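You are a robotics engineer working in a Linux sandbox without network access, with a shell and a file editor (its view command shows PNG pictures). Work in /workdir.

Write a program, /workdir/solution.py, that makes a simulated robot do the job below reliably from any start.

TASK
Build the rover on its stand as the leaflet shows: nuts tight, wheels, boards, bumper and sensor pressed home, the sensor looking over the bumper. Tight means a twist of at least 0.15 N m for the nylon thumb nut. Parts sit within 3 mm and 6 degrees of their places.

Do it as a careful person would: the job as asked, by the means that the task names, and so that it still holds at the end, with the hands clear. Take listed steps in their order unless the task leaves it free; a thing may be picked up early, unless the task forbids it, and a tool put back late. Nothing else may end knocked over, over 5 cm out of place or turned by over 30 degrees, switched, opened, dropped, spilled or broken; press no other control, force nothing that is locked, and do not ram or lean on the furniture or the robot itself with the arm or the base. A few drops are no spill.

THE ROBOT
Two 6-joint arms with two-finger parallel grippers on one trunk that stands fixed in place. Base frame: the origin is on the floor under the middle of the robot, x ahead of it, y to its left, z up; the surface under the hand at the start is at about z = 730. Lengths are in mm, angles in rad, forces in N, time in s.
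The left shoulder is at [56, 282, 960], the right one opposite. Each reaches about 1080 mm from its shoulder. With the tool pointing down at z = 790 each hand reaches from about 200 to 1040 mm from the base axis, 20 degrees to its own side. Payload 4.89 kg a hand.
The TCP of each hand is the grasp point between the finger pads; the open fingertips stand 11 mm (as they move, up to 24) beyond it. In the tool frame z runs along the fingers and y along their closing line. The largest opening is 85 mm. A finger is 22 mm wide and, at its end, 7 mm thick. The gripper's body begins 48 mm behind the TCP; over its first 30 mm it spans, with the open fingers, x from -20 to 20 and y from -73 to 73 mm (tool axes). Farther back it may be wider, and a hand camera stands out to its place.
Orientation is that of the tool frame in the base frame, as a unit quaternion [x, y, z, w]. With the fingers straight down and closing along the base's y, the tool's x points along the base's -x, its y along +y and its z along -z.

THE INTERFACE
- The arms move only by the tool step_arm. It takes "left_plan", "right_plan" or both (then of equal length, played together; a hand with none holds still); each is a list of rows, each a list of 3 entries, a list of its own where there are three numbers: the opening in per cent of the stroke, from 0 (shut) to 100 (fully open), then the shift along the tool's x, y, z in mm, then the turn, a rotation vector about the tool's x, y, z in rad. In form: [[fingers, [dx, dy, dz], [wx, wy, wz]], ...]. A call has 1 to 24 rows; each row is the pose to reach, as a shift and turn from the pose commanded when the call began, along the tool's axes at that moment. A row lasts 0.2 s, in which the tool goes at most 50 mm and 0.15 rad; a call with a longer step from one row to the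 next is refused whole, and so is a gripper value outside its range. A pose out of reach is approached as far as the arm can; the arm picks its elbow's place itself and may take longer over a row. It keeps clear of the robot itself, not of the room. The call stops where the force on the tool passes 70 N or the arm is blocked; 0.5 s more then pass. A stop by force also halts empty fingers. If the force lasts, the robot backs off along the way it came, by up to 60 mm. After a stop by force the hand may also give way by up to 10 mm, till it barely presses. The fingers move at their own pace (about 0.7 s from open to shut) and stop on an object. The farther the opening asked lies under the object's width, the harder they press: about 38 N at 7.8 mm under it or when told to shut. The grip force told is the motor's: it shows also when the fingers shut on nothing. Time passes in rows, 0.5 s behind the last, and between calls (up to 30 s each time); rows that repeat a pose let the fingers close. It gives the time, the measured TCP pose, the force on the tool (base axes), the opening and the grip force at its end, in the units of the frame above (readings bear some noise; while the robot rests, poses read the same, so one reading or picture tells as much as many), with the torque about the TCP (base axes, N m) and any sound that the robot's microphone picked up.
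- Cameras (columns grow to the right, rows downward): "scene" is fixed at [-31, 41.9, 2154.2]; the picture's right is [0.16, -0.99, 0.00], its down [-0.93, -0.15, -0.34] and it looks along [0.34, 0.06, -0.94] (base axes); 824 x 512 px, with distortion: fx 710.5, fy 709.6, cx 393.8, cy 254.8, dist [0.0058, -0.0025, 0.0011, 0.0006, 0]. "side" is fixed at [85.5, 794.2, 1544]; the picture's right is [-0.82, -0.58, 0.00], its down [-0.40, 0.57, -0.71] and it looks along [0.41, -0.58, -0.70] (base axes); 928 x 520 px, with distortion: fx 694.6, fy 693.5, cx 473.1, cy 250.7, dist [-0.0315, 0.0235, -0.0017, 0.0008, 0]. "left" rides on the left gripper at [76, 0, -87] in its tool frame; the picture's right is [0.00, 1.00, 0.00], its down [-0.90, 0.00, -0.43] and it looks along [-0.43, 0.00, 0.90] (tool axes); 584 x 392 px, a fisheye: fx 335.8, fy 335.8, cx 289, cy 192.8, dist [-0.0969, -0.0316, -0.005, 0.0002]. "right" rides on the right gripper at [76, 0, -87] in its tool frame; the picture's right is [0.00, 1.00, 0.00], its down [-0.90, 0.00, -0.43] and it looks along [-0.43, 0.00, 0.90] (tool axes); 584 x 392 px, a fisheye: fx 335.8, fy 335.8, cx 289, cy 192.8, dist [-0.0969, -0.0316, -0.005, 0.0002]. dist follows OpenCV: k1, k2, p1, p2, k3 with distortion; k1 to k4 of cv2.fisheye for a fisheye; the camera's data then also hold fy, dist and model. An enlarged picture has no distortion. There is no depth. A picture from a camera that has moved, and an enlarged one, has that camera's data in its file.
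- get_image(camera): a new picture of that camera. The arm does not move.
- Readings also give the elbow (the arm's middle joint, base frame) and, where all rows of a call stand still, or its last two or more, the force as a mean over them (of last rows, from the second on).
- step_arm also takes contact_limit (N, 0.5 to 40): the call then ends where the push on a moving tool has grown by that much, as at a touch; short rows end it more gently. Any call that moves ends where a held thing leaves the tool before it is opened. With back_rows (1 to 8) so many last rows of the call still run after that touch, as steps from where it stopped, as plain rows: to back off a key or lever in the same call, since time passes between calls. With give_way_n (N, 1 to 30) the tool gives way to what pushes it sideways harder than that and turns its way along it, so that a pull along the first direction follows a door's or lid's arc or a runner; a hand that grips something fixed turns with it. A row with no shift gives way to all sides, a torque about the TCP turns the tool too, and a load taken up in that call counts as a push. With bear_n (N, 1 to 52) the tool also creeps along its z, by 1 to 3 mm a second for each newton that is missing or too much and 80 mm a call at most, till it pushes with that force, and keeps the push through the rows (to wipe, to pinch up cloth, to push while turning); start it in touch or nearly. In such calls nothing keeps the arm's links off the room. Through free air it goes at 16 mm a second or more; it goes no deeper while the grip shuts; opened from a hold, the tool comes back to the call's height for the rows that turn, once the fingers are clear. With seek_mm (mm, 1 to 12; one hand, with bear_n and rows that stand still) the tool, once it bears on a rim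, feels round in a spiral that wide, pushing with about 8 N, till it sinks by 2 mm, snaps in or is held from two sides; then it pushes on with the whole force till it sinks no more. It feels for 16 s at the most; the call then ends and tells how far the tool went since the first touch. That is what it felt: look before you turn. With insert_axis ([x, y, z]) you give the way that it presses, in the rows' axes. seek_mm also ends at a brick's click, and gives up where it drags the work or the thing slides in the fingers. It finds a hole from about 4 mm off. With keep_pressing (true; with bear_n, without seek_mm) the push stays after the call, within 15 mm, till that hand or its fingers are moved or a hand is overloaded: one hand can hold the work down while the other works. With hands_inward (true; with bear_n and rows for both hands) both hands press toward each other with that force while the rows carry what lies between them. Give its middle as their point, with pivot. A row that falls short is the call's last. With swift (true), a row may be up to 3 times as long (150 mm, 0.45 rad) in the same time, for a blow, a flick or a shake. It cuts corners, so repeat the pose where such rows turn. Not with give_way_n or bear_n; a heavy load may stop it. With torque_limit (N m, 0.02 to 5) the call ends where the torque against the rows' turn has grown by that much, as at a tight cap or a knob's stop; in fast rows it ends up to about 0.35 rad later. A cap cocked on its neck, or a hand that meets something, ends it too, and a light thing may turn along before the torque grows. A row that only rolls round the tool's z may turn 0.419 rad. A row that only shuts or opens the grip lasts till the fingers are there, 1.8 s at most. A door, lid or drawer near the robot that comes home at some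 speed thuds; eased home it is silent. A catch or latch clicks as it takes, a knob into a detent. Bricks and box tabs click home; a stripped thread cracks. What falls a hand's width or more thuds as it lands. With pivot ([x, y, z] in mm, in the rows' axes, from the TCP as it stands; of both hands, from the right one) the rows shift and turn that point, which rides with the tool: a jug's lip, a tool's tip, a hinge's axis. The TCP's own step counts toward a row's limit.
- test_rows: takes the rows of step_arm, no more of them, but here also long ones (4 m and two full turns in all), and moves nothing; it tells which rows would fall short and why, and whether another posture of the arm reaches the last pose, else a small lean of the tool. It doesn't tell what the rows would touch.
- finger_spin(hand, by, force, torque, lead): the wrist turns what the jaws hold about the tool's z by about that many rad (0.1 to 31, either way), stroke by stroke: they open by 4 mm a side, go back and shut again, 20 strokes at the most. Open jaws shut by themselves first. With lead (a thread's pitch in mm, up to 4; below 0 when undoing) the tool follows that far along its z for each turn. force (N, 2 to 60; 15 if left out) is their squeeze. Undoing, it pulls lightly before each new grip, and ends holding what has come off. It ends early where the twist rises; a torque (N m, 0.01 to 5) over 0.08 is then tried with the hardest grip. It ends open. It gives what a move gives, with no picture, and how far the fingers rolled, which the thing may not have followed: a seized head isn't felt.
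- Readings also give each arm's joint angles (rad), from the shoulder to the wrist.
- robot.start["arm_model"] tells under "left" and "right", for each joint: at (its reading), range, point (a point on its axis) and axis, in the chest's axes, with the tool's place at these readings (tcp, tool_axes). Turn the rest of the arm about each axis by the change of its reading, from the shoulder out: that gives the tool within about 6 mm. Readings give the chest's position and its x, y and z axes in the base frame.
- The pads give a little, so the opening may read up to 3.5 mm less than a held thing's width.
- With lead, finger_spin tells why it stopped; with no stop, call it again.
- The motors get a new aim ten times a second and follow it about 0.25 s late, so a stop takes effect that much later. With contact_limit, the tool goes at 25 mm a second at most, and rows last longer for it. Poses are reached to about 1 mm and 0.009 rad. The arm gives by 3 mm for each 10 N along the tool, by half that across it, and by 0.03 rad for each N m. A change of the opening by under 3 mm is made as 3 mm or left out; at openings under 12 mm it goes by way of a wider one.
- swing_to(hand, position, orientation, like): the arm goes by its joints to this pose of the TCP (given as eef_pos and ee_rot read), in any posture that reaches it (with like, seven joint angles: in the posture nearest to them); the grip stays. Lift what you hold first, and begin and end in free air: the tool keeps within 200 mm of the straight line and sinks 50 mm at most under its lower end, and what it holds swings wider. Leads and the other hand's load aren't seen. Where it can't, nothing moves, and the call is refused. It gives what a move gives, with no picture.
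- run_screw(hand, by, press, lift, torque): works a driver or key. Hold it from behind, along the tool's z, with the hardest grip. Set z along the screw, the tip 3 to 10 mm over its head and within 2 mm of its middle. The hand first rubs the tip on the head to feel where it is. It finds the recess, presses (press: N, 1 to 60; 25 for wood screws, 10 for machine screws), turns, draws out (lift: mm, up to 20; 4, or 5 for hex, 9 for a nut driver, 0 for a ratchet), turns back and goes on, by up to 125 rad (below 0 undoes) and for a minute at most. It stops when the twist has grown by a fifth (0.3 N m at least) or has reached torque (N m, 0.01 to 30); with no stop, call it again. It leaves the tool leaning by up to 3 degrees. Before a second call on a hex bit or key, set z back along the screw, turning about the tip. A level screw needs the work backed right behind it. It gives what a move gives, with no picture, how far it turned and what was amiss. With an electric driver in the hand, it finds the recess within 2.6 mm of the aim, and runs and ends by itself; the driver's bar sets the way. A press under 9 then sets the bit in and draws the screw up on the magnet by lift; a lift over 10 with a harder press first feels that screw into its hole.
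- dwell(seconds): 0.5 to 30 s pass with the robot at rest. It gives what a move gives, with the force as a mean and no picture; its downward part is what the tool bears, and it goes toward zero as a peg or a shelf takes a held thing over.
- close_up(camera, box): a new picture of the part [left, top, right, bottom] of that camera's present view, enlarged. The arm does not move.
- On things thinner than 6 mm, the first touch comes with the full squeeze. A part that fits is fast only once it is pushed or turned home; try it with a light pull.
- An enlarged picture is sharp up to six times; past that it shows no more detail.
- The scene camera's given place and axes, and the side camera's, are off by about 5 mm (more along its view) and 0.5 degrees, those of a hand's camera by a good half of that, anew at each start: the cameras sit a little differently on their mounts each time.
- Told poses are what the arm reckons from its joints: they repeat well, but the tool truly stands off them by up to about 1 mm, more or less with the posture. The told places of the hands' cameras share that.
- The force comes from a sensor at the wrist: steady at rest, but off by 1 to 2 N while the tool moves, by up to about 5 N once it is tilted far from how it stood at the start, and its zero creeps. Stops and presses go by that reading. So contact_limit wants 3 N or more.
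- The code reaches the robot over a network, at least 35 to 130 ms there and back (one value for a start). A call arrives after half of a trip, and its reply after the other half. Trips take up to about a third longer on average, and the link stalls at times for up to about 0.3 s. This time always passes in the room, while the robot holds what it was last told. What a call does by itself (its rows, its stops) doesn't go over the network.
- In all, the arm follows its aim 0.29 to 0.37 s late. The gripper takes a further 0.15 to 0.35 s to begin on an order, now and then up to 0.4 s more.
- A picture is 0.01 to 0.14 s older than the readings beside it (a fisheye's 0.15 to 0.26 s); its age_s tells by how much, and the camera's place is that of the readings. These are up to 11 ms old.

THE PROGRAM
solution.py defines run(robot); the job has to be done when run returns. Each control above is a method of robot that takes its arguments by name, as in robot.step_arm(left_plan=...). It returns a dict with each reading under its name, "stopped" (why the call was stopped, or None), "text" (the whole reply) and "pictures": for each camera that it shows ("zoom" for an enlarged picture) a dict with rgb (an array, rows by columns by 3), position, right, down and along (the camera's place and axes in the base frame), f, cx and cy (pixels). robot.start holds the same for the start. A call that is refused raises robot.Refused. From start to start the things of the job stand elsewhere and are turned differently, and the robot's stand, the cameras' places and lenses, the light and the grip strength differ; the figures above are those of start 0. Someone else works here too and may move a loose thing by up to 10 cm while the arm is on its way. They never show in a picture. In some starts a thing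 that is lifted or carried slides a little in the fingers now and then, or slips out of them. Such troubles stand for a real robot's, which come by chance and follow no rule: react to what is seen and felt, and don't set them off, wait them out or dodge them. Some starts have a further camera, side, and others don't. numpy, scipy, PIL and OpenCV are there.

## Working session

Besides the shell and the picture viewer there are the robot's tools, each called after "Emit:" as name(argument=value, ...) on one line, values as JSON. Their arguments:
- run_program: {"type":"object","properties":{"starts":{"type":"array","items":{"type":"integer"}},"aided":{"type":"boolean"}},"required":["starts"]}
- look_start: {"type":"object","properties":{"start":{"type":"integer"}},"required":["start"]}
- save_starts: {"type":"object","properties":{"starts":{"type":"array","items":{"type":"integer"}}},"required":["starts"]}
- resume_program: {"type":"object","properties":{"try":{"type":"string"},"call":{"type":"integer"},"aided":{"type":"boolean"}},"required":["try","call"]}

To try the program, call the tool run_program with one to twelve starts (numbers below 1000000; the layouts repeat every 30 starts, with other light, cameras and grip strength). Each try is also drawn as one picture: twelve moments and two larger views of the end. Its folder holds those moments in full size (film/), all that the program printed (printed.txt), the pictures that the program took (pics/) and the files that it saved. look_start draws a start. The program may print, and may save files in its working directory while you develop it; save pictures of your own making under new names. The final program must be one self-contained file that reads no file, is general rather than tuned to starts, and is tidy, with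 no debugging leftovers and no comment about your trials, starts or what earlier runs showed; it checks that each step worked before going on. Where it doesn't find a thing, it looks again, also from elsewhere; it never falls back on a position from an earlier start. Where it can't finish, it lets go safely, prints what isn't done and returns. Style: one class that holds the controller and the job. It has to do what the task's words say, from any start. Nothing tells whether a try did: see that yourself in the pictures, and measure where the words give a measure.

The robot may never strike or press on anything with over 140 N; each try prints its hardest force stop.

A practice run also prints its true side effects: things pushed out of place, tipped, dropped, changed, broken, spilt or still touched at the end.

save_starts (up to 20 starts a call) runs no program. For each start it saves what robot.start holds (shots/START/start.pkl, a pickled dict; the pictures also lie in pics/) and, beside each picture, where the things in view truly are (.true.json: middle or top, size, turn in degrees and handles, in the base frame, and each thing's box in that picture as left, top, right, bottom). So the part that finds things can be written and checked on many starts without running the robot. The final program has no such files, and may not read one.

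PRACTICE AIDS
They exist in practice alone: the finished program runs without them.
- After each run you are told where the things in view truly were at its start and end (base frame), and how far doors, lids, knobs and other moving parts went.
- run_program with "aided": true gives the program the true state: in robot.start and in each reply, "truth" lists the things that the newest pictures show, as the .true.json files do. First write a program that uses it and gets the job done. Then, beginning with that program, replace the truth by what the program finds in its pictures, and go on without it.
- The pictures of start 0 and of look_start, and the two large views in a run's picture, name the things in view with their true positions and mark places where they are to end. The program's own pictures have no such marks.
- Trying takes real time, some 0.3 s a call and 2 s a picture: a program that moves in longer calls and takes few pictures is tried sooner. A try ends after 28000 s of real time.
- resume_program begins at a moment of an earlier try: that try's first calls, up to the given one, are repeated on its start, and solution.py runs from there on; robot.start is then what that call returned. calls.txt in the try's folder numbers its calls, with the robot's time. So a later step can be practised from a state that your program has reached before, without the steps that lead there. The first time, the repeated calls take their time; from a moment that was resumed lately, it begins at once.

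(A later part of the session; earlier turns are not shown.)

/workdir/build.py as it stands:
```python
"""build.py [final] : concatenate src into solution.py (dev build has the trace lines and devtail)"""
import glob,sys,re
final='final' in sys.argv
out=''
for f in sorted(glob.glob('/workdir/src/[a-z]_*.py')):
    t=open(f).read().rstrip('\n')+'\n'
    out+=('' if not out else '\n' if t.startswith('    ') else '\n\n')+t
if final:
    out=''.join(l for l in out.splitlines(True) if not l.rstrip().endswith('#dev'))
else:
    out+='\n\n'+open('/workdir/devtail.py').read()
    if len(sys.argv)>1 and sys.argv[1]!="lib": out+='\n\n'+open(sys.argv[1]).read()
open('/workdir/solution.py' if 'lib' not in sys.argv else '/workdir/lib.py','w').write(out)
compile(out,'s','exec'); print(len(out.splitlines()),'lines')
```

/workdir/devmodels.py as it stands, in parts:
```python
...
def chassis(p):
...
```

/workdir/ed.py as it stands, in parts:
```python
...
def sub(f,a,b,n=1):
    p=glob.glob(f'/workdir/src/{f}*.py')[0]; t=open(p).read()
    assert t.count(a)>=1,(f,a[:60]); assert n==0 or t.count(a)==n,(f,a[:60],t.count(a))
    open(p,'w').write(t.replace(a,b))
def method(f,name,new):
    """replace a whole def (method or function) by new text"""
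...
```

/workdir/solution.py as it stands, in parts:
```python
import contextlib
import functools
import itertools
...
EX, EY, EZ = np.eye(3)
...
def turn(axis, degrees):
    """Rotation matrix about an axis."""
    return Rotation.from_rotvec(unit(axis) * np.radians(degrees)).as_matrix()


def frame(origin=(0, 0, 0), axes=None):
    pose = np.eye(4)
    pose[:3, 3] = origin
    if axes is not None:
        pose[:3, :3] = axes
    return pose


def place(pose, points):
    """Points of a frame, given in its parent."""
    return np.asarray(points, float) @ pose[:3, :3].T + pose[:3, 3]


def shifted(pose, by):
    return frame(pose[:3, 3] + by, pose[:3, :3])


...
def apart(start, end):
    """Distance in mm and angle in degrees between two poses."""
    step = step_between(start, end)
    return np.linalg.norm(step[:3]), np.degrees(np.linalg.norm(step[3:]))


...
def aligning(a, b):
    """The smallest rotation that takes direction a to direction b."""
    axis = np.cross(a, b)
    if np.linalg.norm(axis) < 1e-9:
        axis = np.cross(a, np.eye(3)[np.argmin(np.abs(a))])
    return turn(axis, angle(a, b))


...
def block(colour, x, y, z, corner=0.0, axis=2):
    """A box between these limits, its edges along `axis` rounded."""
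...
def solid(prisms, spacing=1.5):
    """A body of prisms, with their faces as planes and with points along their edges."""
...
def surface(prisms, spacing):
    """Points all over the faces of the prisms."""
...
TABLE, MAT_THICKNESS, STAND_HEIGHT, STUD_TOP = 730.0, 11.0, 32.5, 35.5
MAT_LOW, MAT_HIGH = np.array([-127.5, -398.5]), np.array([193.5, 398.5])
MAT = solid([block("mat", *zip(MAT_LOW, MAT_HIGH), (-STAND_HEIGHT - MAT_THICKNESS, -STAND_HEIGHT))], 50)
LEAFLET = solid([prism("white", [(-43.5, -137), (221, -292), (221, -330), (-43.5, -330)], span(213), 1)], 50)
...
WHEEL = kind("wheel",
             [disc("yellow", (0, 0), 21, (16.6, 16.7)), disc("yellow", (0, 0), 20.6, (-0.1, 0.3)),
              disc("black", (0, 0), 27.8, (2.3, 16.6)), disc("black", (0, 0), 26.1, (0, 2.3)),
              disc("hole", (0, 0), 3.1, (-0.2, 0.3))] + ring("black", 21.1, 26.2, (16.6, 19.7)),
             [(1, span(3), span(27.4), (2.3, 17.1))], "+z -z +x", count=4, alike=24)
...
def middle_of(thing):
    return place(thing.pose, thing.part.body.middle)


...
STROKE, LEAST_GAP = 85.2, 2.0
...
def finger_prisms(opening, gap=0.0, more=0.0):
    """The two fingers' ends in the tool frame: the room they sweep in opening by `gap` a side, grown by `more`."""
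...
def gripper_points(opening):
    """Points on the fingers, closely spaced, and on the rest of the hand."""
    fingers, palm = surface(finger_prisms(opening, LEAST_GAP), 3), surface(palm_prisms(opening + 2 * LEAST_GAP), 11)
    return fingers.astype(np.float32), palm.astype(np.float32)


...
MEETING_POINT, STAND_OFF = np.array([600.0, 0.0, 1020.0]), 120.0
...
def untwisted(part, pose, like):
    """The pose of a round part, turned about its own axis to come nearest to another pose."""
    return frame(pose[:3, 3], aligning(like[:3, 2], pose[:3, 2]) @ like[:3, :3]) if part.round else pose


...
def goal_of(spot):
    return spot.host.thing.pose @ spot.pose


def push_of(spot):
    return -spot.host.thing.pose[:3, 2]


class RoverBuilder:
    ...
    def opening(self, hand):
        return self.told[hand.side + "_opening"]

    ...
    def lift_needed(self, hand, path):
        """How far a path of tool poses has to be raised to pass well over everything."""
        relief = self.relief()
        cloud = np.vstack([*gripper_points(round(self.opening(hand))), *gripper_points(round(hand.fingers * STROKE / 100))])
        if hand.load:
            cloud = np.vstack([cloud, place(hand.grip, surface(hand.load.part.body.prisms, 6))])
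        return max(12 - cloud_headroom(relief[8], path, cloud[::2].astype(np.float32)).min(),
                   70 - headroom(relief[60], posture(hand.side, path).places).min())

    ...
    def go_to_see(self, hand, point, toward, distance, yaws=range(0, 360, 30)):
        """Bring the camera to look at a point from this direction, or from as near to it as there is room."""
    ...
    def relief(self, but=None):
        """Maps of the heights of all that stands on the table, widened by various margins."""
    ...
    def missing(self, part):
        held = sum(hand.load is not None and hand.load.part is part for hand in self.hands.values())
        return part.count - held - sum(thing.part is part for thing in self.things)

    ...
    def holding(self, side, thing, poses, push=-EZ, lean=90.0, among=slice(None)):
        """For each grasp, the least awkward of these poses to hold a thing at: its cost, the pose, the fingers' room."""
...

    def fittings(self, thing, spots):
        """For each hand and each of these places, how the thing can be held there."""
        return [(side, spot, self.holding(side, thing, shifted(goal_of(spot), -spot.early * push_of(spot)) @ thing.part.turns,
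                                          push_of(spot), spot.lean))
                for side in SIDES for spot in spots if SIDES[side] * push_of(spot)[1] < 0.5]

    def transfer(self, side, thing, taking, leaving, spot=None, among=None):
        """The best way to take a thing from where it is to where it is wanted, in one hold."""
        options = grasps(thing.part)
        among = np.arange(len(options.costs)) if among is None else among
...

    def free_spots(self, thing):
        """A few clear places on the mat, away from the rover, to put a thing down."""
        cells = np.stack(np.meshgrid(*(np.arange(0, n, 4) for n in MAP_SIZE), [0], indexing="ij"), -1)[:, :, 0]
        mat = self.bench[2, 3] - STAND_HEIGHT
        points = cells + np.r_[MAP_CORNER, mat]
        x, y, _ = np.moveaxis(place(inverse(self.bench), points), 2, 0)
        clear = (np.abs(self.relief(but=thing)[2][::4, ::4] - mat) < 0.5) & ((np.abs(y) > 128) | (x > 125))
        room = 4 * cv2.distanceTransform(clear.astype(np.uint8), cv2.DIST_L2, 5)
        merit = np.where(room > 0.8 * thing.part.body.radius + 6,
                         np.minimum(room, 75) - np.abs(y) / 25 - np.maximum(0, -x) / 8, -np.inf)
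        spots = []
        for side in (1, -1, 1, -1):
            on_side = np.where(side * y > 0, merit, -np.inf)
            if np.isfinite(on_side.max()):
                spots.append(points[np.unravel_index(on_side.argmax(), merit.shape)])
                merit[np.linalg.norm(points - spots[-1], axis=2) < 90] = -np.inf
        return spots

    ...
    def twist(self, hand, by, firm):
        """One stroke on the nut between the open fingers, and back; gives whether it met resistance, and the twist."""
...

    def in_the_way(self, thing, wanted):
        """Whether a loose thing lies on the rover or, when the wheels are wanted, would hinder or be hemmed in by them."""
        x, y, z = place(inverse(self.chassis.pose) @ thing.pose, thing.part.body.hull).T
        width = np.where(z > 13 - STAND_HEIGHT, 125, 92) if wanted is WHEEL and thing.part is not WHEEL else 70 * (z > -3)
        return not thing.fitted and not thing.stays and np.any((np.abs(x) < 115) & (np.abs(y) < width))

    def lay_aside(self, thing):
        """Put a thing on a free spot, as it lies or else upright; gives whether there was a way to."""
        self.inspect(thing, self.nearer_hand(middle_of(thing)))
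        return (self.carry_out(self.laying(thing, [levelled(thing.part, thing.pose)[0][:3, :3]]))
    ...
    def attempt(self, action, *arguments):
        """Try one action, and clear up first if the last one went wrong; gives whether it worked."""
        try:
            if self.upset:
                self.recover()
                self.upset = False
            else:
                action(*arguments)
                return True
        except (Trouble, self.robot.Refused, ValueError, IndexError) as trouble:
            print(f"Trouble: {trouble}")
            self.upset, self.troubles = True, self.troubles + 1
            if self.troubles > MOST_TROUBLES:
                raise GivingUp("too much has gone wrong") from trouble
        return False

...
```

```bash
cd /workdir; awk 'length>120 {print FNR": "$0}' solution.py; cat ed.py
```

```text
813:         knuckle = [(half, tip - 38), (half + 14, tip - 38), (half + 32, tip - 48), (half + 32, tip - 57), (half, tip - 52)]
999:     poses = np.array([frame(MEETING_POINT, aligning(EZ, up) @ turn(EZ, a)) for up in sphere(100) for a in range(0, 360, 20)])
1171:         cloud = np.vstack([*gripper_points(round(self.opening(hand))), *gripper_points(round(hand.fingers * STROKE / 100))])
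1179:         cloud = np.vstack([surface(finger_prisms(self.opening(hand), more=-0.5), 3), gripper_points(round(self.opening(hand)))[1]])
1270:         return frame((*middle, TABLE + MAT_THICKNESS + STAND_HEIGHT), turn(EZ, yaw)) @ frame((*-(MAT_LOW + MAT_HIGH) / 2, 0))
1315:             middle = place(self.bench, ((MAT_LOW + MAT_HIGH)[0] / 2 + shift[0], -SIDES[hand.side] * (y + shift[1]), -STAND_HEIGHT))
1499:                 doubts = sum(kind is part and np.linalg.norm(point - middle_of(best)) < 15 for kind, point in self.false_leads)
1591:         for toward, distance in (((-0.2, 0, 1), 330), ((-0.1, 0.5, 1), 330), ((-0.1, -0.5, 1), 330), ((-0.5, 0, 1), 400)):
1599:         """Go over the table again, each time from elsewhere, till a loose part of this kind is known; gives them all."""
1624:         """For each grasp, the least awkward of these poses to hold a thing at: its cost, the pose, the fingers' room."""
1638:         return [(side, spot, self.holding(side, thing, shifted(goal_of(spot), -spot.early * push_of(spot)) @ thing.part.turns,
1684:                 plans.append(self.transfer(side, thing, taking, self.holding(side, thing, ends, among=among), among=among))
1713:             plan = min((self.transfer(side, thing, takings[side], self.holding(side, thing, [end], among=among), among=among)
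1848:                 if spot.part is thing.part and not spot.thing and spot.host.thing and apart(goal_of(spot), thing.pose)[0] < 9:
2045:             goal = untwisted(part, min(goal_of(spot) @ part.turns, key=lambda pose: apart(pose, thing.pose)[1]), thing.pose)
2269:         """Whether a loose thing lies on the rover or, when the wheels are wanted, would hinder or be hemmed in by them."""
2271:         width = np.where(z > 13 - STAND_HEIGHT, 125, 92) if wanted is WHEEL and thing.part is not WHEEL else 70 * (z > -3)
import re,glob
def sub(f,a,b,n=1):
    p=glob.glob(f'/workdir/src/{f}*.py')[0]; t=open(p).read()
    assert t.count(a)>=1,(f,a[:60]); assert n==0 or t.count(a)==n,(f,a[:60],t.count(a))
    open(p,'w').write(t.replace(a,b))
def method(f,name,new):
    """replace a whole def (method or function) by new text"""
    p=glob.glob(f'/workdir/src/{f}*.py')[0]; t=open(p).read()
    m=re.search(r'^( *)def '+name+r'\(',t,re.M); ind=m.group(1)
    e=re.search(r'\n+(?= {0,%d}\S)'%len(ind),t[m.end():])
    end=m.end()+e.start() if e else len(t.rstrip('\n'))
    new=new.strip('\n')
    open(p,'w').write(t[:m.start()]+new+t[end:] if new else t[:m.start()].rstrip('\n')+t[end:])
```

```bash
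cd /workdir; cat > e41.py <<'EOF'
from ed import *
sub('a', 'import contextlib\n', '''"""Builds the rover kit on its stand, step by step as the leaflet shows.

Every part is described as a solid of a few prisms. The hand cameras are calibrated on the chassis; the parts are
then found by their colours and edges, and their solids are fitted to close views: on the mat, in the fingers and on
the rover. A planner chooses the hand and the grasp, and lays a part down anew or passes it to the other hand where
one hold won't do. Parts go in by touch, push fits are pressed till they snap, and the nuts are turned till the wrist
reads their twist. A part that has slipped or been moved is sought and taken up again.

Lengths are in mm, forces in N and twists in N m. Poses are 4 x 4 matrices in the base frame.
"""
import contextlib
''')
sub('e', '''        knuckle = [(half, tip - 38), (half + 14, tip - 38), (half + 32, tip - 48), (half + 32, tip - 57), (half, tip - 52)]
''', '''        knuckle = np.add((half, tip), [(0, -38), (14, -38), (32, -48), (32, -57), (0, -52)])
''')
sub('f', '''    poses = np.array([frame(MEETING_POINT, aligning(EZ, up) @ turn(EZ, a)) for up in sphere(100) for a in range(0, 360, 20)])
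''', '''    poses = np.array([frame(MEETING_POINT, aligning(EZ, up) @ turn(EZ, a))
                      for up in sphere(100) for a in range(0, 360, 20)])
''')
sub('g', '''        relief = self.relief()
        cloud = np.vstack([*gripper_points(round(self.opening(hand))), *gripper_points(round(hand.fingers * STROKE / 100))])
''', '''        relief, openings = self.relief(), (self.opening(hand), hand.fingers * STROKE / 100)
        cloud = np.vstack([points for opening in openings for points in gripper_points(round(opening))])
''')
sub('g', '''        cloud = np.vstack([surface(finger_prisms(self.opening(hand), more=-0.5), 3), gripper_points(round(self.opening(hand)))[1]])
''', '''        opening = self.opening(hand)
        cloud = np.vstack([surface(finger_prisms(opening, more=-0.5), 3), gripper_points(round(opening))[1]])
''')
sub('b', '''MAT = solid([block("mat"''', '''MAT_MIDDLE = (MAT_LOW + MAT_HIGH) / 2
MAT = solid([block("mat"''')
sub('h', '''turn(EZ, yaw)) @ frame((*-(MAT_LOW + MAT_HIGH) / 2, 0))''', '''turn(EZ, yaw)) @ frame((*-MAT_MIDDLE, 0))''')
sub('h', '''((MAT_LOW + MAT_HIGH)[0] / 2 + shift[0], -SIDES''', '''(MAT_MIDDLE[0] + shift[0], -SIDES''')
sub('i', '''                doubts = sum(kind is part and np.linalg.norm(point - middle_of(best)) < 15 for kind, point in self.false_leads)
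''', '''                doubts = sum(sought is part and np.linalg.norm(point - middle_of(best)) < 15
                             for sought, point in self.false_leads)
''')
sub('i', '''        for toward, distance in (((-0.2, 0, 1), 330), ((-0.1, 0.5, 1), 330), ((-0.1, -0.5, 1), 330), ((-0.5, 0, 1), 400)):
            if self.missing(part):
                self.go_to_see(hand, point, toward, distance)''', '''        for x, y, distance in ((-0.2, 0, 330), (-0.1, 0.5, 330), (-0.1, -0.5, 330), (-0.5, 0, 400)):
            if self.missing(part):
                self.go_to_see(hand, point, (x, y, 1), distance)''')
sub('i', '"""Go over the table again, each time from elsewhere, till a loose part of this kind is known; gives them all."""',
 '"""The loose parts of a kind; while none is known, go over the table again, each time from elsewhere."""')
sub('j', '''"""For each grasp, the least awkward of these poses to hold a thing at: its cost, the pose, the fingers' room."""''',
 '''"""For each grasp, the least awkward of these poses to hold a thing at, its cost and the fingers' room."""''')
method('j', 'fittings', '''
    def fittings(self, thing, spots):
        """For each hand and each of these places, how the thing can be held there."""
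        def ends(spot):
            return shifted(goal_of(spot), -spot.early * push_of(spot)) @ thing.part.turns

        return [(side, spot, self.holding(side, thing, ends(spot), push_of(spot), spot.lean))
                for side in SIDES for spot in spots if SIDES[side] * push_of(spot)[1] < 0.5]
''')
sub('j', '''    def free_spots(self, thing):''', '''    def carrying(self, side, thing, taking, ends, among):
        """The best way to take a thing, by one of these grasps, to one of these poses on the mat."""
        return self.transfer(side, thing, taking, self.holding(side, thing, ends, among=among), among=among)

    def free_spots(self, thing):''')
sub('j', '''plans.append(self.transfer(side, thing, taking, self.holding(side, thing, ends, among=among), among=among))''', '''plans.append(self.carrying(side, thing, taking, ends, among))''')
sub('j', '''            plan = min((self.transfer(side, thing, takings[side], self.holding(side, thing, [end], among=among), among=among)
''', '''            plan = min((self.carrying(side, thing, takings[side], [end], among)
''')
sub('k', '''                if spot.part is thing.part and not spot.thing and spot.host.thing and apart(goal_of(spot), thing.pose)[0] < 9:
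''', '''                vacant = spot.part is thing.part and spot.host.thing and not spot.thing
                if vacant and apart(goal_of(spot), thing.pose)[0] < 9:
''')
sub('k', '''            goal = untwisted(part, min(goal_of(spot) @ part.turns, key=lambda pose: apart(pose, thing.pose)[1]), thing.pose)
''', '''            goal = min(goal_of(spot) @ part.turns, key=lambda pose: apart(pose, thing.pose)[1])
            goal = untwisted(part, goal, thing.pose)
''')
method('l', 'in_the_way', '''
    def in_the_way(self, thing, wanted):
        """Whether a loose thing lies on the rover or, when the wheels are wanted, where they need room."""
        x, y, z = place(inverse(self.chassis.pose) @ thing.pose, thing.part.body.hull).T
        width = 70 * (z > -3)
        if wanted is WHEEL and thing.part is not WHEEL:
            width = np.where(z > 13 - STAND_HEIGHT, 125, 92)
        return not thing.fitted and not thing.stays and np.any((np.abs(x) < 115) & (np.abs(y) < width))
''')
sub('l', '''except (Trouble, self.robot.Refused, ValueError, IndexError) as trouble:''', '''except (Trouble, self.robot.Refused, ValueError, LookupError, ArithmeticError, cv2.error) as trouble:''')
EOF
python3 e41.py; python3 build.py final; awk 'length>120 {print FNR": "$0}' solution.py; cat > unused.py <<'EOF'
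import ast,re,collections
t=open('/workdir/solution.py').read(); tree=ast.parse(t)
words=collections.Counter(re.findall(r'\w+',t))
for n in ast.walk(tree):
    if isinstance(n,(ast.FunctionDef,ast.ClassDef)) and words[n.name]<2: print('unused def',n.name)
    if isinstance(n,ast.FunctionDef):
        st=collections.Counter(x.id for x in ast.walk(n) if isinstance(x,ast.Name) and isinstance(x.ctx,ast.Store))
        ld={x.id for x in ast.walk(n) if isinstance(x,ast.Name) and isinstance(x.ctx,ast.Load)}
        for k in st:
            if k not in ld and k!='_': print('unused local',n.name,k)
        for a in n.args.args:
            if a.arg not in ld and a.arg!='self': print('unused arg',n.name,a.arg)
for n in tree.body:
    if isinstance(n,ast.Assign):
        for x in ast.walk(n):
            if isinstance(x,ast.Name) and isinstance(x.ctx,ast.Store) and words[x.id]<2: print('unused const',x.id)
    if isinstance(n,(ast.Import,ast.ImportFrom)):
        for a in n.names:
            if words[a.asname or a.name]<2: print('unused import',a.name)
import builtins,symtable
g={s.get_name() for s in symtable.symtable(t,'s','exec').get_symbols() if s.is_assigned() or s.is_imported() or s.is_namespace()}
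def walk(s):
    for y in s.get_symbols():
        if y.is_global() and y.is_referenced() and y.get_name() not in g and not hasattr(builtins,y.get_name()): print('undefined',s.get_name(),y.get_name())
    for c in s.get_children(): walk(c)
walk(symtable.symtable(t,'s','exec'))
EOF
python3 unused.py
```

```text
2420 lines
unused def __init__
```

```bash
cd /workdir; python3 build.py
```

```text
2519 lines
```

Emit:
run_program(starts=[36,37,38,39,40,41,42,43])

```text
start 36: the program ran to its end; ended at 1667 s after 816 calls; force stops 0; side effects: none; picture: runs/030_start36/film.png
truly, at the start (base frame, mm): battery pack middle [505.0, -102.0, 751.0], turned 127.0 degrees; gear motor middle [455.0, 435.0, 757.0], turned 106.0 degrees; gear motor middle [447.0, 236.0, 757.0], turned -139.0 degrees; gear motor middle [725.0, 322.0, 757.0], turned -1.0 degrees; gear motor middle [535.0, 403.0, 757.0], turned -146.0 degrees; top deck middle [658.0, 240.0, 749.0], turned -92.0 degrees; head servo middle [444.0, -17.0, 758.0], turned -4.0 degrees; rover wheel middle [475.0, -199.0, 751.0], turned -35.0 degrees; rover wheel middle [524.0, -282.0, 751.0], turned -90.0 degrees; rover wheel middle [633.0, -172.0, 751.0], turned -179.0 degrees; rover wheel middle [655.0, -293.0, 751.0], turned -124.0 degrees; nylon thumb nut middle [755.0, 454.0, 737.0], turned -105.0 degrees; nylon thumb nut middle [551.0, 147.0, 748.0], turned 77.0 degrees; drive controller middle [804.0, -267.0, 737.0], turned -70.0 degrees; motor driver board middle [737.0, -131.0, 752.0], turned 113.0 degrees; remote receiver middle [643.0, -228.0, 750.0], turned -85.0 degrees
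truly, at the end (base frame, mm): battery pack middle [641.0, 33.0, 784.0], turned 87.0 degrees; gear motor middle [602.0, 89.0, 785.0], turned -3.0 degrees; gear motor middle [682.0, -21.0, 785.0], turned 177.0 degrees; gear motor middle [596.0, -17.0, 785.0], turned -3.0 degrees; gear motor middle [687.0, 84.0, 785.0], turned 177.0 degrees; top deck middle [642.0, 33.0, 805.0], turned -93.0 degrees; head servo middle [422.0, -36.0, 736.0], turned -84.0 degrees; rover wheel middle [581.0, 106.0, 785.0], turned 177.0 degrees; rover wheel middle [709.0, 99.0, 785.0], turned 177.0 degrees; rover wheel middle [702.0, -39.0, 785.0], turned -3.0 degrees; rover wheel middle [574.0, -32.0, 785.0], turned -3.0 degrees; nylon thumb nut middle [755.0, 454.0, 737.0], turned -105.0 degrees; nylon thumb nut middle [714.0, 30.0, 807.0], turned 43.0 degrees; drive controller middle [804.0, -267.0, 737.0], turned -70.0 degrees; motor driver board middle [737.0, -131.0, 752.0], turned 113.0 degrees; remote receiver middle [643.0, -228.0, 750.0], turned -85.0 degrees
Trouble: the arm doesn't reach the motor
Trouble: the sensor isn't where it was
Trouble: the sensor has been moved
Trouble: what looked like the nut is something else
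Trouble: there is no way to hold the nut
Trouble: the nut isn't where it was
Trouble: the nut isn't where it was
Trouble: the nut isn't where it was
Trouble: the fingers didn't close on the nut
Trouble: the nut has been moved
Trouble: what looked like the nut is something else
Trouble: there is no way to hold the nut
Trouble: there is no way to hold the nut
Trouble: the nut isn't where it was
Trouble: the nut has been moved
Trouble: what looked like the nut is something else
Trouble: what looked like the nut is something else
Trouble: what looked like the nut is something else
Stopped: too much has gone wrong
Not done: nut, controller, receiver, motor driver, servo, sensor, bumper

start 37: the program ran to its end; ended at 2284 s after 1099 calls; force stops 0; side effects: none; picture: runs/030_start37/film.png
truly, at the start (base frame, mm): battery pack middle [489.0, -50.0, 751.0], turned 119.0 degrees; gear motor middle [691.0, 438.0, 757.0], turned 30.0 degrees; gear motor middle [508.0, 394.0, 757.0], turned -92.0 degrees; gear motor middle [416.0, 443.0, 757.0], turned 105.0 degrees; gear motor middle [585.0, 498.0, 755.0], turned 80.0 degrees; top deck middle [608.0, 290.0, 749.0], turned -92.0 degrees; head servo middle [396.0, 202.0, 758.0], turned 63.0 degrees; rover wheel middle [752.0, -175.0, 740.0], turned 151.0 degrees; rover wheel middle [487.0, -214.0, 751.0], turned -37.0 degrees; rover wheel middle [566.0, -140.0, 751.0], turned -90.0 degrees; rover wheel middle [566.0, -232.0, 751.0], turned -90.0 degrees; nylon thumb nut middle [384.0, 371.0, 739.0], turned 29.0 degrees; nylon thumb nut middle [381.0, 62.0, 741.0], turned 103.0 degrees; drive controller middle [656.0, -235.0, 748.0], turned -90.0 degrees; motor driver board middle [569.0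, -30.0, 752.0], turned 156.0 degrees; remote receiver middle [656.0, -22.0, 750.0], turned 85.0 degrees
truly, at the end (base frame, mm): battery pack middle [590.0, 86.0, 784.0], turned -91.0 degrees; gear motor middle [546.0, 34.0, 785.0], turned -1.0 degrees; gear motor middle [634.0, 138.0, 785.0], turned 179.0 degrees; gear motor middle [548.0, 139.0, 785.0], turned -1.0 degrees; gear motor middle [632.0, 33.0, 785.0], turned 179.0 degrees; top deck middle [590.0, 86.0, 805.0], turned -91.0 degrees; head servo middle [550.0, 87.0, 817.0], turned -91.0 degrees; rover wheel middle [527.0, 156.0, 785.0], turned 179.0 degrees; rover wheel middle [653.0, 16.0, 785.0], turned 179.0 degrees; rover wheel middle [655.0, 154.0, 785.0], turned 179.0 degrees; rover wheel middle [524.0, 18.0, 785.0], turned 178.0 degrees; nylon thumb nut middle [518.0, 87.0, 807.0], turned -51.0 degrees; nylon thumb nut middle [662.0, 85.0, 807.0], turned -19.0 degrees; drive controller middle [594.0, 86.0, 806.0], turned -91.0 degrees; motor driver board middle [635.0, 115.0, 811.0], turned -91.0 degrees; remote receiver middle [636.0, 54.0, 809.0], turned -91.0 degrees
Trouble: the battery isn't where it was
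Trouble: the battery has been moved
Trouble: row 1 steps farther than a row can; nothing moved
Trouble: row 1 steps farther than a row can; nothing moved
Trouble: the nut isn't where it was
Trouble: row 1 steps farther than a row can; nothing moved
Trouble: the nut isn't where it was
Trouble: the nut isn't where it was
Trouble: row 1 steps farther than a row can; nothing moved
Trouble: row 1 steps farther than a row can; nothing moved
Trouble: the nut isn't where it was
Trouble: row 1 steps farther than a row can; nothing moved
The rover is built.

start 38: the program ran to its end; ended at 1910 s after 903 calls; force stops 0; side effects: none; picture: runs/030_start38/film.png
truly, at the start (base frame, mm): battery pack middle [500.0, -123.0, 751.0], turned 96.0 degrees; gear motor middle [730.0, 346.0, 754.0], turned -112.0 degrees; gear motor middle [402.0, 225.0, 757.0], turned -104.0 degrees; gear motor middle [399.0, 330.0, 757.0], turned -70.0 degrees; gear motor middle [520.0, 420.0, 746.0], turned 108.0 degrees; top deck middle [608.0, 190.0, 749.0], turned -92.0 degrees; head servo middle [529.0, 97.0, 758.0], turned 90.0 degrees; rover wheel middle [451.0, -207.0, 751.0], turned -6.0 degrees; rover wheel middle [473.0, -352.0, 751.0], turned 22.0 degrees; rover wheel middle [667.0, -270.0, 751.0], turned 120.0 degrees; rover wheel middle [581.0, -311.0, 751.0], turned 163.0 degrees; nylon thumb nut middle [511.0, 352.0, 748.0], turned 35.0 degrees; nylon thumb nut middle [382.0, 5.0, 741.0], turned -41.0 degrees; drive controller middle [753.0, -314.0, 737.0], turned 44.0 degrees; motor driver board middle [592.0, -166.0, 752.0], turned -111.0 degrees; remote receiver middle [521.0, -198.0, 750.0], turned -159.0 degrees
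truly, at the end (base frame, mm): battery pack middle [593.0, -15.0, 784.0], turned 89.0 degrees; gear motor middle [550.0, 38.0, 785.0], turned -1.0 degrees; gear motor middle [637.0, 37.0, 785.0], turned 179.0 degrees; gear motor middle [549.0, -67.0, 785.0], turned 0.0 degrees; gear motor middle [636.0, -68.0, 785.0], turned 179.0 degrees; top deck middle [593.0, -16.0, 805.0], turned -91.0 degrees; head servo middle [553.0, -15.0, 817.0], turned -90.0 degrees; rover wheel middle [528.0, -84.0, 785.0], turned 180.0 degrees; rover wheel middle [658.0, 53.0, 785.0], turned 179.0 degrees; rover wheel middle [656.0, -85.0, 785.0], turned 179.0 degrees; rover wheel middle [530.0, 55.0, 785.0], turned -1.0 degrees; nylon thumb nut middle [521.0, -14.0, 807.0], turned -22.0 degrees; nylon thumb nut middle [665.0, -16.0, 807.0], turned 140.0 degrees; drive controller middle [597.0, -16.0, 806.0], turned -91.0 degrees; motor driver board middle [638.0, 14.0, 811.0], turned -91.0 degrees; remote receiver middle [640.0, -47.0, 809.0], turned -91.0 degrees
The rover is built.

start 39: the program ran to its end; ended at 1771 s after 868 calls; force stops 0; side effects: none; picture: runs/030_start39/film.png
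truly, at the start (base frame, mm): battery pack middle [443.0, -107.0, 751.0], turned -80.0 degrees; gear motor middle [677.0, 426.0, 756.0], turned -3.0 degrees; gear motor middle [587.0, 415.0, 757.0], turned 53.0 degrees; gear motor middle [357.0, 358.0, 757.0], turned 53.0 degrees; gear motor middle [489.0, 466.0, 741.0], turned -14.0 degrees; top deck middle [551.0, 255.0, 749.0], turned 90.0 degrees; head servo middle [344.0, 34.0, 758.0], turned -137.0 degrees; rover wheel middle [376.0, -186.0, 751.0], turned 110.0 degrees; rover wheel middle [435.0, -287.0, 751.0], turned 141.0 degrees; rover wheel middle [538.0, -84.0, 751.0], turned -79.0 degrees; rover wheel middle [664.0, -303.0, 751.0], turned 89.0 degrees; nylon thumb nut middle [698.0, 316.0, 737.0], turned 10.0 degrees; nylon thumb nut middle [395.0, 204.0, 748.0], turned -25.0 degrees; drive controller middle [570.0, -302.0, 748.0], turned 80.0 degrees; motor driver board middle [628.0, -155.0, 752.0], turned -5.0 degrees; remote receiver middle [628.0, -74.0, 750.0], turned -67.0 degrees
truly, at the end (base frame, mm): battery pack middle [539.0, 34.0, 784.0], turned -95.0 degrees; gear motor middle [587.0, 82.0, 785.0], turned 175.0 degrees; gear motor middle [492.0, -16.0, 785.0], turned -4.0 degrees; gear motor middle [578.0, -23.0, 785.0], turned 175.0 degrees; gear motor middle [501.0, 89.0, 785.0], turned -5.0 degrees; top deck middle [539.0, 33.0, 805.0], turned -95.0 degrees; head servo middle [499.0, 36.0, 817.0], turned -95.0 degrees; rover wheel middle [482.0, 108.0, 785.0], turned -5.0 degrees; rover wheel middle [609.0, 97.0, 785.0], turned -5.0 degrees; rover wheel middle [470.0, -30.0, 785.0], turned -4.0 degrees; rover wheel middle [597.0, -41.0, 785.0], turned 175.0 degrees; nylon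 thumb nut middle [611.0, 27.0, 807.0], turned 156.0 degrees; nylon thumb nut middle [468.0, 39.0, 807.0], turned 91.0 degrees; drive controller middle [543.0, 32.0, 806.0], turned -95.0 degrees; motor driver board middle [586.0, 59.0, 811.0], turned -95.0 degrees; remote receiver middle [583.0, -2.0, 809.0], turned -95.0 degrees
Trouble: the motor driver isn't where it was
Trouble: the motor driver has been moved
Trouble: the servo has been moved
The rover is built.

start 40: the program ran to its end; ended at 1890 s after 898 calls; force stops 0; side effects: none; picture: runs/030_start40/film.png
truly, at the start (base frame, mm): battery pack middle [433.0, -188.0, 751.0], turned 176.0 degrees; gear motor middle [651.0, 262.0, 757.0], turned 41.0 degrees; gear motor middle [481.0, 365.0, 746.0], turned -145.0 degrees; gear motor middle [553.0, 319.0, 757.0], turned -86.0 degrees; gear motor middle [635.0, 357.0, 753.0], turned -59.0 degrees; top deck middle [608.0, 140.0, 749.0], turned -92.0 degrees; head servo middle [362.0, 120.0, 736.0], turned 61.0 degrees; rover wheel middle [473.0, -290.0, 751.0], turned -90.0 degrees; rover wheel middle [435.0, -371.0, 751.0], turned 24.0 degrees; rover wheel middle [565.0, -290.0, 751.0], turned -90.0 degrees; rover wheel middle [565.0, -382.0, 751.0], turned -90.0 degrees; nylon thumb nut middle [402.0, 191.0, 748.0], turned 169.0 degrees; nylon thumb nut middle [400.0, 62.0, 748.0], turned -48.0 degrees; drive controller middle [520.0, -221.0, 748.0], turned -18.0 degrees; motor driver board middle [662.0, -400.0, 752.0], turned -11.0 degrees; remote receiver middle [676.0, -172.0, 750.0], turned 67.0 degrees
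truly, at the end (base frame, mm): battery pack middle [592.0, -67.0, 784.0], turned 91.0 degrees; gear motor middle [549.0, -15.0, 785.0], turned 1.0 degrees; gear motor middle [551.0, -120.0, 785.0], turned 1.0 degrees; gear motor middle [635.0, -13.0, 785.0], turned -179.0 degrees; gear motor middle [637.0, -118.0, 785.0], turned -179.0 degrees; top deck middle [593.0, -67.0, 805.0], turned -89.0 degrees; head servo middle [554.0, -67.0, 817.0], turned -89.0 degrees; rover wheel middle [527.0, 2.0, 785.0], turned 1.0 degrees; rover wheel middle [655.0, 4.0, 785.0], turned -179.0 degrees; rover wheel middle [530.0, -137.0, 785.0], turned 1.0 degrees; rover wheel middle [658.0, -134.0, 785.0], turned 1.0 degrees; nylon thumb nut middle [521.0, -68.0, 807.0], turned 105.0 degrees; nylon thumb nut middle [665.0, -65.0, 807.0], turned 165.0 degrees; drive controller middle [597.0, -67.0, 806.0], turned -89.0 degrees; motor driver board middle [638.0, -36.0, 811.0], turned -90.0 degrees; remote receiver middle [641.0, -97.0, 809.0], turned -88.0 degrees
Trouble: the wheel isn't where it was
The rover is built.

start 41: the program ran to its end; ended at 2142 s after 999 calls; force stops 0; side effects: none; picture: runs/030_start41/film.png
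truly, at the start (base frame, mm): battery pack middle [624.0, -171.0, 751.0], turned 0.0 degrees; gear motor middle [470.0, 303.0, 757.0], turned 152.0 degrees; gear motor middle [328.0, 310.0, 754.0], turned 124.0 degrees; gear motor middle [504.0, 419.0, 752.0], turned 95.0 degrees; gear motor middle [422.0, 408.0, 752.0], turned -60.0 degrees; top deck middle [558.0, 190.0, 749.0], turned -92.0 degrees; head servo middle [383.0, 169.0, 758.0], turned 130.0 degrees; rover wheel middle [384.0, -160.0, 751.0], turned 120.0 degrees; rover wheel middle [369.0, -335.0, 751.0], turned -67.0 degrees; rover wheel middle [520.0, -256.0, 751.0], turned -104.0 degrees; rover wheel middle [516.0, -332.0, 751.0], turned -90.0 degrees; nylon thumb nut middle [379.0, 249.0, 748.0], turned -30.0 degrees; nylon thumb nut middle [442.0, 141.0, 748.0], turned 158.0 degrees; drive controller middle [489.0, -166.0, 748.0], turned -82.0 degrees; motor driver board middle [590.0, -274.0, 752.0], turned 3.0 degrees; remote receiver middle [665.0, -277.0, 745.0], turned 102.0 degrees
truly, at the end (base frame, mm): battery pack middle [543.0, -14.0, 784.0], turned -90.0 degrees; gear motor middle [586.0, -66.0, 785.0], turned 180.0 degrees; gear motor middle [500.0, 39.0, 785.0], turned 0.0 degrees; gear motor middle [500.0, -66.0, 785.0], turned 0.0 degrees; gear motor middle [586.0, 39.0, 785.0], turned -179.0 degrees; top deck middle [543.0, -13.0, 805.0], turned -90.0 degrees; head servo middle [503.0, -13.0, 817.0], turned -90.0 degrees; rover wheel middle [479.0, -83.0, 785.0], turned -180.0 degrees; rover wheel middle [606.0, 56.0, 785.0], turned -179.0 degrees; rover wheel middle [479.0, 55.0, 785.0], turned 0.0 degrees; rover wheel middle [607.0, -83.0, 785.0], turned 0.0 degrees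; nylon thumb nut middle [471.0, -14.0, 807.0], turned -83.0 degrees; nylon thumb nut middle [615.0, -13.0, 807.0], turned -6.0 degrees; drive controller middle [547.0, -13.0, 806.0], turned -90.0 degrees; motor driver board middle [588.0, 17.0, 811.0], turned -90.0 degrees; remote receiver middle [590.0, -44.0, 809.0], turned -90.0 degrees
Trouble: the battery slipped out of the fingers
Trouble: the receiver slipped out of the fingers
The rover is built.

start 42: the program ran to its end; ended at 2028 s after 982 calls; force stops 0; side effects: none; picture: runs/030_start42/film.png
truly, at the start (base frame, mm): battery pack middle [532.0, -249.0, 751.0], turned 2.0 degrees; gear motor middle [593.0, 312.0, 753.0], turned 67.0 degrees; gear motor middle [776.0, 309.0, 753.0], turned 79.0 degrees; gear motor middle [692.0, 283.0, 757.0], turned -178.0 degrees; gear motor middle [498.0, 197.0, 757.0], turned -8.0 degrees; top deck middle [708.0, 90.0, 749.0], turned -92.0 degrees; head servo middle [510.0, -15.0, 758.0], turned 42.0 degrees; rover wheel middle [574.0, -340.0, 751.0], turned -90.0 degrees; rover wheel middle [532.0, -445.0, 751.0], turned -122.0 degrees; rover wheel middle [748.0, -359.0, 751.0], turned 107.0 degrees; rover wheel middle [836.0, -408.0, 747.0], turned -1.0 degrees; nylon thumb nut middle [833.0, 212.0, 741.0], turned 91.0 degrees; nylon thumb nut middle [636.0, -15.0, 748.0], turned 5.0 degrees; drive controller middle [654.0, -421.0, 748.0], turned -124.0 degrees; motor driver board middle [738.0, -433.0, 752.0], turned -54.0 degrees; remote receiver middle [629.0, -237.0, 750.0], turned 131.0 degrees
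truly, at the end (base frame, mm): battery pack middle [694.0, -113.0, 784.0], turned -89.0 degrees; gear motor middle [650.0, -61.0, 785.0], turned 1.0 degrees; gear motor middle [652.0, -167.0, 785.0], turned 2.0 degrees; gear motor middle [736.0, -60.0, 785.0], turned -179.0 degrees; gear motor middle [738.0, -165.0, 785.0], turned -179.0 degrees; top deck middle [695.0, -113.0, 805.0], turned -88.0 degrees; head servo middle [655.0, -114.0, 817.0], turned -88.0 degrees; rover wheel middle [628.0, -45.0, 785.0], turned 1.0 degrees; rover wheel middle [756.0, -42.0, 785.0], turned 1.0 degrees; rover wheel middle [632.0, -184.0, 785.0], turned -178.0 degrees; rover wheel middle [760.0, -181.0, 785.0], turned -179.0 degrees; nylon thumb nut middle [766.0, -111.0, 807.0], turned -161.0 degrees; nylon thumb nut middle [622.0, -115.0, 807.0], turned 74.0 degrees; drive controller middle [699.0, -113.0, 806.0], turned -88.0 degrees; motor driver board middle [739.0, -82.0, 811.0], turned -88.0 degrees; remote receiver middle [743.0, -143.0, 809.0], turned -88.0 degrees
Trouble: the motor slipped out of the fingers
The rover is built.

start 43: the program ran to its end; ended at 2008 s after 923 calls; force stops 0; side effects: none; picture: runs/030_start43/film.png
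truly, at the start (base frame, mm): battery pack middle [625.0, -326.0, 751.0], turned -5.0 degrees; gear motor middle [488.0, 172.0, 757.0], turned 165.0 degrees; gear motor middle [454.0, 256.0, 757.0], turned -159.0 degrees; gear motor middle [726.0, 298.0, 753.0], turned 163.0 degrees; gear motor middle [803.0, 135.0, 752.0], turned -157.0 degrees; top deck middle [638.0, 143.0, 749.0], turned 26.0 degrees; head servo middle [474.0, -24.0, 758.0], turned 132.0 degrees; rover wheel middle [734.0, -446.0, 751.0], turned 169.0 degrees; rover wheel middle [507.0, -450.0, 751.0], turned -135.0 degrees; rover wheel middle [491.0, -321.0, 751.0], turned 87.0 degrees; rover wheel middle [607.0, -437.0, 751.0], turned 158.0 degrees; nylon thumb nut middle [792.0, 242.0, 737.0], turned 113.0 degrees; nylon thumb nut middle [667.0, 5.0, 748.0], turned -91.0 degrees; drive controller middle [703.0, -349.0, 748.0], turned -124.0 degrees; motor driver board middle [782.0, -376.0, 742.0], turned -28.0 degrees; remote receiver middle [538.0, -233.0, 750.0], turned -116.0 degrees
truly, at the end (base frame, mm): battery pack middle [644.0, -117.0, 784.0], turned 91.0 degrees; gear motor middle [602.0, -170.0, 785.0], turned 1.0 degrees; gear motor middle [688.0, -169.0, 785.0], turned -179.0 degrees; gear motor middle [685.0, -64.0, 785.0], turned -179.0 degrees; gear motor middle [600.0, -65.0, 785.0], turned 1.0 degrees; top deck middle [644.0, -117.0, 805.0], turned -89.0 degrees; head servo middle [604.0, -118.0, 817.0], turned -89.0 degrees; rover wheel middle [709.0, -185.0, 785.0], turned 1.0 degrees; rover wheel middle [706.0, -47.0, 785.0], turned 1.0 degrees; rover wheel middle [579.0, -49.0, 785.0], turned -179.0 degrees; rover wheel middle [581.0, -187.0, 785.0], turned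 -179.0 degrees; nylon thumb nut middle [716.0, -116.0, 807.0], turned -67.0 degrees; nylon thumb nut middle [572.0, -118.0, 807.0], turned 15.0 degrees; drive controller middle [648.0, -117.0, 806.0], turned -89.0 degrees; motor driver board middle [689.0, -86.0, 811.0], turned -89.0 degrees; remote receiver middle [692.0, -147.0, 809.0], turned -89.0 degrees
Trouble: the motor isn't where it was
Trouble: the motor has been moved
The rover is built.
```

```bash
cd /workdir; t(){ awk -F'[][ ]' -v a=$2 -v b=$3 '$2>=a && $2<=b' runs/$1/trace.txt | grep -v CHECKP | cut -c1-200; echo; }; grep -E "stock|found|gone|TROUBLE|PLAN (nut|sensor|servo)|reconsider nut|hover nut" runs/030_start36/trace.txt | cut -c1-190; grep -B3 "doesn't reach" runs/030_start36/trace.txt | cut -c1-200
```

```text
[77 136] stock [] [('cha', 0.0), ('nut', 0.55)]
[80 165] gone servo 0.32
[80 165] found servo 0.58 [443.17 -16.44 758.77] up [-0.02  0.    1.  ]
[166 343] TROUBLE the arm doesn't reach the motor 
[253 540] PLAN sensor right cost 0.03 w 20.50 room 4.00 at [627. -80. 756.] z [-0.  0. -1.] tip [ 0.25 -0.    7.5 ] shift 4.00 [ 548. -152.  741.] [ 0. -0. -1.]
[256 546] TROUBLE the sensor isn't where it was 
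[269 566] reconsider nut [0.65 0.33 0.64 0.65 0.65 0.25 0.24] [ 79.  10.  75.  78.  78. -13. -15.] [-0.53  0.07  0.   -0.   -0.    3.45] tilt 0.00
[269 566] PLAN nut left cost 0.00 w 22.60 room 4.00 at [550. 148. 748.] z [ 0. -0. -1.] tip [0.  0.  2.5] shift 4.00 [636. 368. 741.] [-0.  0. -1.]
[272 577] hover nut 0.59 0.60 [ 0.01 -0.11 -0.    0.    0.    0.  ]
[287 605] gone sensor 0.00
[287 605] found sensor 0.79 [571.27 -76.72 756.27] up [-0. -0.  1.]
[287 605] TROUBLE the sensor has been moved 
[292 611] PLAN sensor right cost 0.03 w 20.50 room 4.00 at [571. -77. 756.] z [-0.  0. -1.] tip [ 0.25 -0.   10.5 ] shift 4.00 [ 548. -152.  741.] [-0.  0. -1.]
[467 983] reconsider nut [0.67 0.34 0.68 0.67 0.28 0.67 0.27 0.25] [ 83.  14.  85.  83.  -5.  82.  -8. -14.] [ -0.04   0.34   0.3   -0.18  -0.37 175.04] tilt 0.00
[467 983] PLAN nut left cost 0.00 w 22.60 room 4.00 at [637. 368. 748.] z [-0.  0. -1.] tip [0.  0.  2.5] spot 4.00 [713.  35. 800.] [-0.  0. -1.]
[470 990] hover nut 0.68 0.84 [-0.05 -0.04 -0.    0.    0.    0.  ]
[579 1239] reconsider nut [0.2  0.22 0.21 0.26 0.33 0.24 0.28 0.21] [-15.  -9. -15. -13.   4.  -5.  -2. -12.] [  3.21 -13.82   1.45 -71.35 -79.51 -55.69] tilt 91.57
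[579 1239] TROUBLE what looked like the nut is something else 
[585 1249] found nut 0.66 [790.4  246.65 741.97] up [ 0.01 -1.   -0.  ]
[597 1268] reconsider nut [0.23 0.24 0.23 0.18 0.38 0.26 0.48 0.26] [ -8.  -8.  -8. -24.  10.  -5.  12.  -3.] [-10.76  -5.23  -2.67  64.76  62.32 -69.7 ] tilt 84.45
[597 1268] TROUBLE there is no way to hold the nut 
[609 1290] reconsider nut [0.45 0.38 0.44 0.28 0.47 0.3  0.25 0.49 0.32] [  9.   3.   8.  -3.  35.   0. -13.  38.   1.] [   3.04   -0.45    1.14    1.82 -173.41   18.39] tilt 90.00
[609 1290] PLAN nut left cost 3.26 w 22 room 4.00 at [776. 234. 742.] z [ 0.64 -0.   -0.77] tip [ 8.63 -0.77  5.14] pinch
[612 1299] hover nut 0.26 0.12 [ 0.   -0.44 -1.5  -0.    0.45  0.05]
[612 1299] TROUBLE the nut isn't where it was 
[624 1318] reconsider nut [0.45 0.23 0.45 0.47 0.27 0.45 0.29] [ 35. -20.  35.  30. -15.  32. -14.] [-0.51 -2.33  2.45 -0.01 -3.54 -0.35] tilt 93.10
[624 1318] PLAN nut left cost 4.03 w 22 room 4.00 at [776. 231. 743.] z [ 0.34 -0.   -0.94] tip [ 4.98 -0.05  8.51] pinch
[627 1326] hover nut 0.31 0.13 [ 0.65 -0.36 -2.04 -0.03 -3.4   0.63]
[627 1326] TROUBLE the nut isn't where it was 
[639 1345] reconsider nut [0.47 0.2  0.46 0.47 0.23 0.47 0.27] [ 31. -23.  30.  29. -14.  29.  -7.] [-0.15 -1.07  3.46 -0.03  0.08  0.21] tilt 96.42
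[639 1345] PLAN nut right cost 3.54 w 22 room 2.00 at [776. 230. 744.] z [ 0.64  0.   -0.77] tip [ 4.65 -0.37 10.1 ] pinch
[643 1358] hover nut 0.26 0.15 [ 0.41 -0.24 -1.71 -0.01 -1.94  0.39]
[643 1358] TROUBLE the nut isn't where it was 
[656 1384] reconsider nut [0.46 0.31 0.47 0.42 0.21 0.18 0.42 0.23] [ 29.   2.  30.  28. -14. -23.  28. -14.] [  -0.36   -1.66    1.78 -178.51   -5.05  -22.4 ] tilt 95.95
[656 1384] PLAN nut right cost 3.45 w 22 room 2.00 at [776. 228. 744.] z [ 0.64 -0.   -0.77] tip [-4.62  0.43 10.14] pinch
[662 1401] hover nut 0.43 0.56 [-0.4   0.71  1.35  0.02  0.3  -0.32]
[665 1407] TROUBLE the fingers didn't close on the nut 
[672 1425] gone nut 0.36
[672 1425] found nut 0.60 [790.08 246.99 741.97] up [ 0.23 -0.97 -0.  ]
[672 1425] TROUBLE the nut has been moved 
[688 1454] reconsider nut [0.22 0.25 0.22 0.31 0.36 0.25 0.24 0.38 0.28] [-17.  -7. -17.   1.   2.  -5.  -4.   7.  -1.] [-11.1   -4.     0.48  71.54  76.59 -65.04] tilt 85.11
[688 1454] TROUBLE what looked like the nut is something else 
[703 1476] found nut 0.58 [789.78 246.89 741.97] up [ 0.02 -1.   -0.  ]
[714 1496] reconsider nut [0.22 0.27 0.23 0.29 0.6  0.28 0.25 0.45 0.4 ] [-18.  -4. -17.  -1.   4.  -2.  -4.  10.   9.] [ -9.54  -4.76  -2.66  77.27  72.3  -57.12] tilt 80.29
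[714 1496] TROUBLE there is no way to hold the nut 
[726 1521] reconsider nut [0.5  0.38 0.48 0.19 0.22 0.24 0.25 0.23 0.34] [ 11.   4.  10. -25. -14.  -2. -11.  -6.   4.] [-0.4  -0.47 -2.59  0.02  2.42 -0.59] tilt 82.70
[726 1521] TROUBLE there is no way to hold the nut 
[738 1544] reconsider nut [0.53 0.51 0.52 0.29 0.48 0.34 0.24 0.22 0.27] [ 13.   9.  12.  -3.  32.   3. -15.  -4.  -2.] [   2.75   -2.4     2.22    3.22 -172.59   -6.56] tilt 90.00
[738 1544] PLAN nut left cost 3.74 w 22 room 4.00 at [776. 232. 742.] z [-0. -0. -1.] tip [ 3.67 -0.12 14.  ] pinch
[741 1553] hover nut 0.30 0.16 [-0.   -0.37  0.    0.   -0.    0.02]
[741 1553] TROUBLE the nut isn't where it was 
[747 1563] gone nut 0.32
[747 1563] found nut 0.60 [790.   247.13 741.97] up [ 0.23 -0.97 -0.  ]
[747 1563] TROUBLE the nut has been moved 
[761 1584] reconsider nut [0.22 0.24 0.22 0.31 0.32 0.26 0.24 0.42 0.22] [-17.  -8. -17.   1.   2. -10.  -5.  10. -10.] [-11.18  -3.48   0.71  72.09  76.21 -65.5 ] tilt 85.24
[761 1584] TROUBLE what looked like the nut is something else 
[788 1618] gone servo 0.04
[788 1618] found servo 0.53 [422.39 -35.39 736.32] up [ 0. -1. -0.]
[788 1618] found nut 0.50 [463.77 322.94 752.97] up [ 0.03 -1.   -0.  ]
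[797 1638] reconsider nut [0.27 0.26 0.27 0.2  0.26 0.22 0.25 0.25 0.27] [-32. -20. -32. -26. -11. -17. -10. -13.  -5.] [  4.76   7.91  -0.02  80.03 -68.86  71.36] tilt 90.00
[797 1638] TROUBLE what looked like the nut is something else 
[803 1645] found nut 0.58 [459.77 322.5  752.95] up [-0.06  1.    0.  ]
[812 1659] reconsider nut [0.26 0.27 0.26 0.27 0.24 0.25 0.26 0.22 0.28] [-12. -24. -12.  -7. -12. -10. -10. -18.  -5.] [ 10.49  -7.88   1.41 -78.44 -71.75 -68.09] tilt 87.81
[812 1659] TROUBLE what looked like the nut is something else 
[161 328] reconsider motor [0.66 0.22 0.07 0.66 0.18 0.4  0.66] [ 240. -178. -153.  240.  -77.   59.  240.] [-0.5  -0.24 -0.74  0.06 -0.11 -0.15] tilt 0.12
[161 328] PLAN motor right cost 4.29 w 64.00 room 4.00 at [447. 237. 758.] z [ 0.57 -0.65 -0.5 ] tip [ 0.    4.43 12.06] spot 2.00 [682.   0. 785.] [-0.    0.5  -0.87]
[165 340] hover motor 0.68 0.91 [-0.03  0.12 -0.86  0.01  0.06 -0.01]
[166 343] TROUBLE the arm doesn't reach the motor 
```

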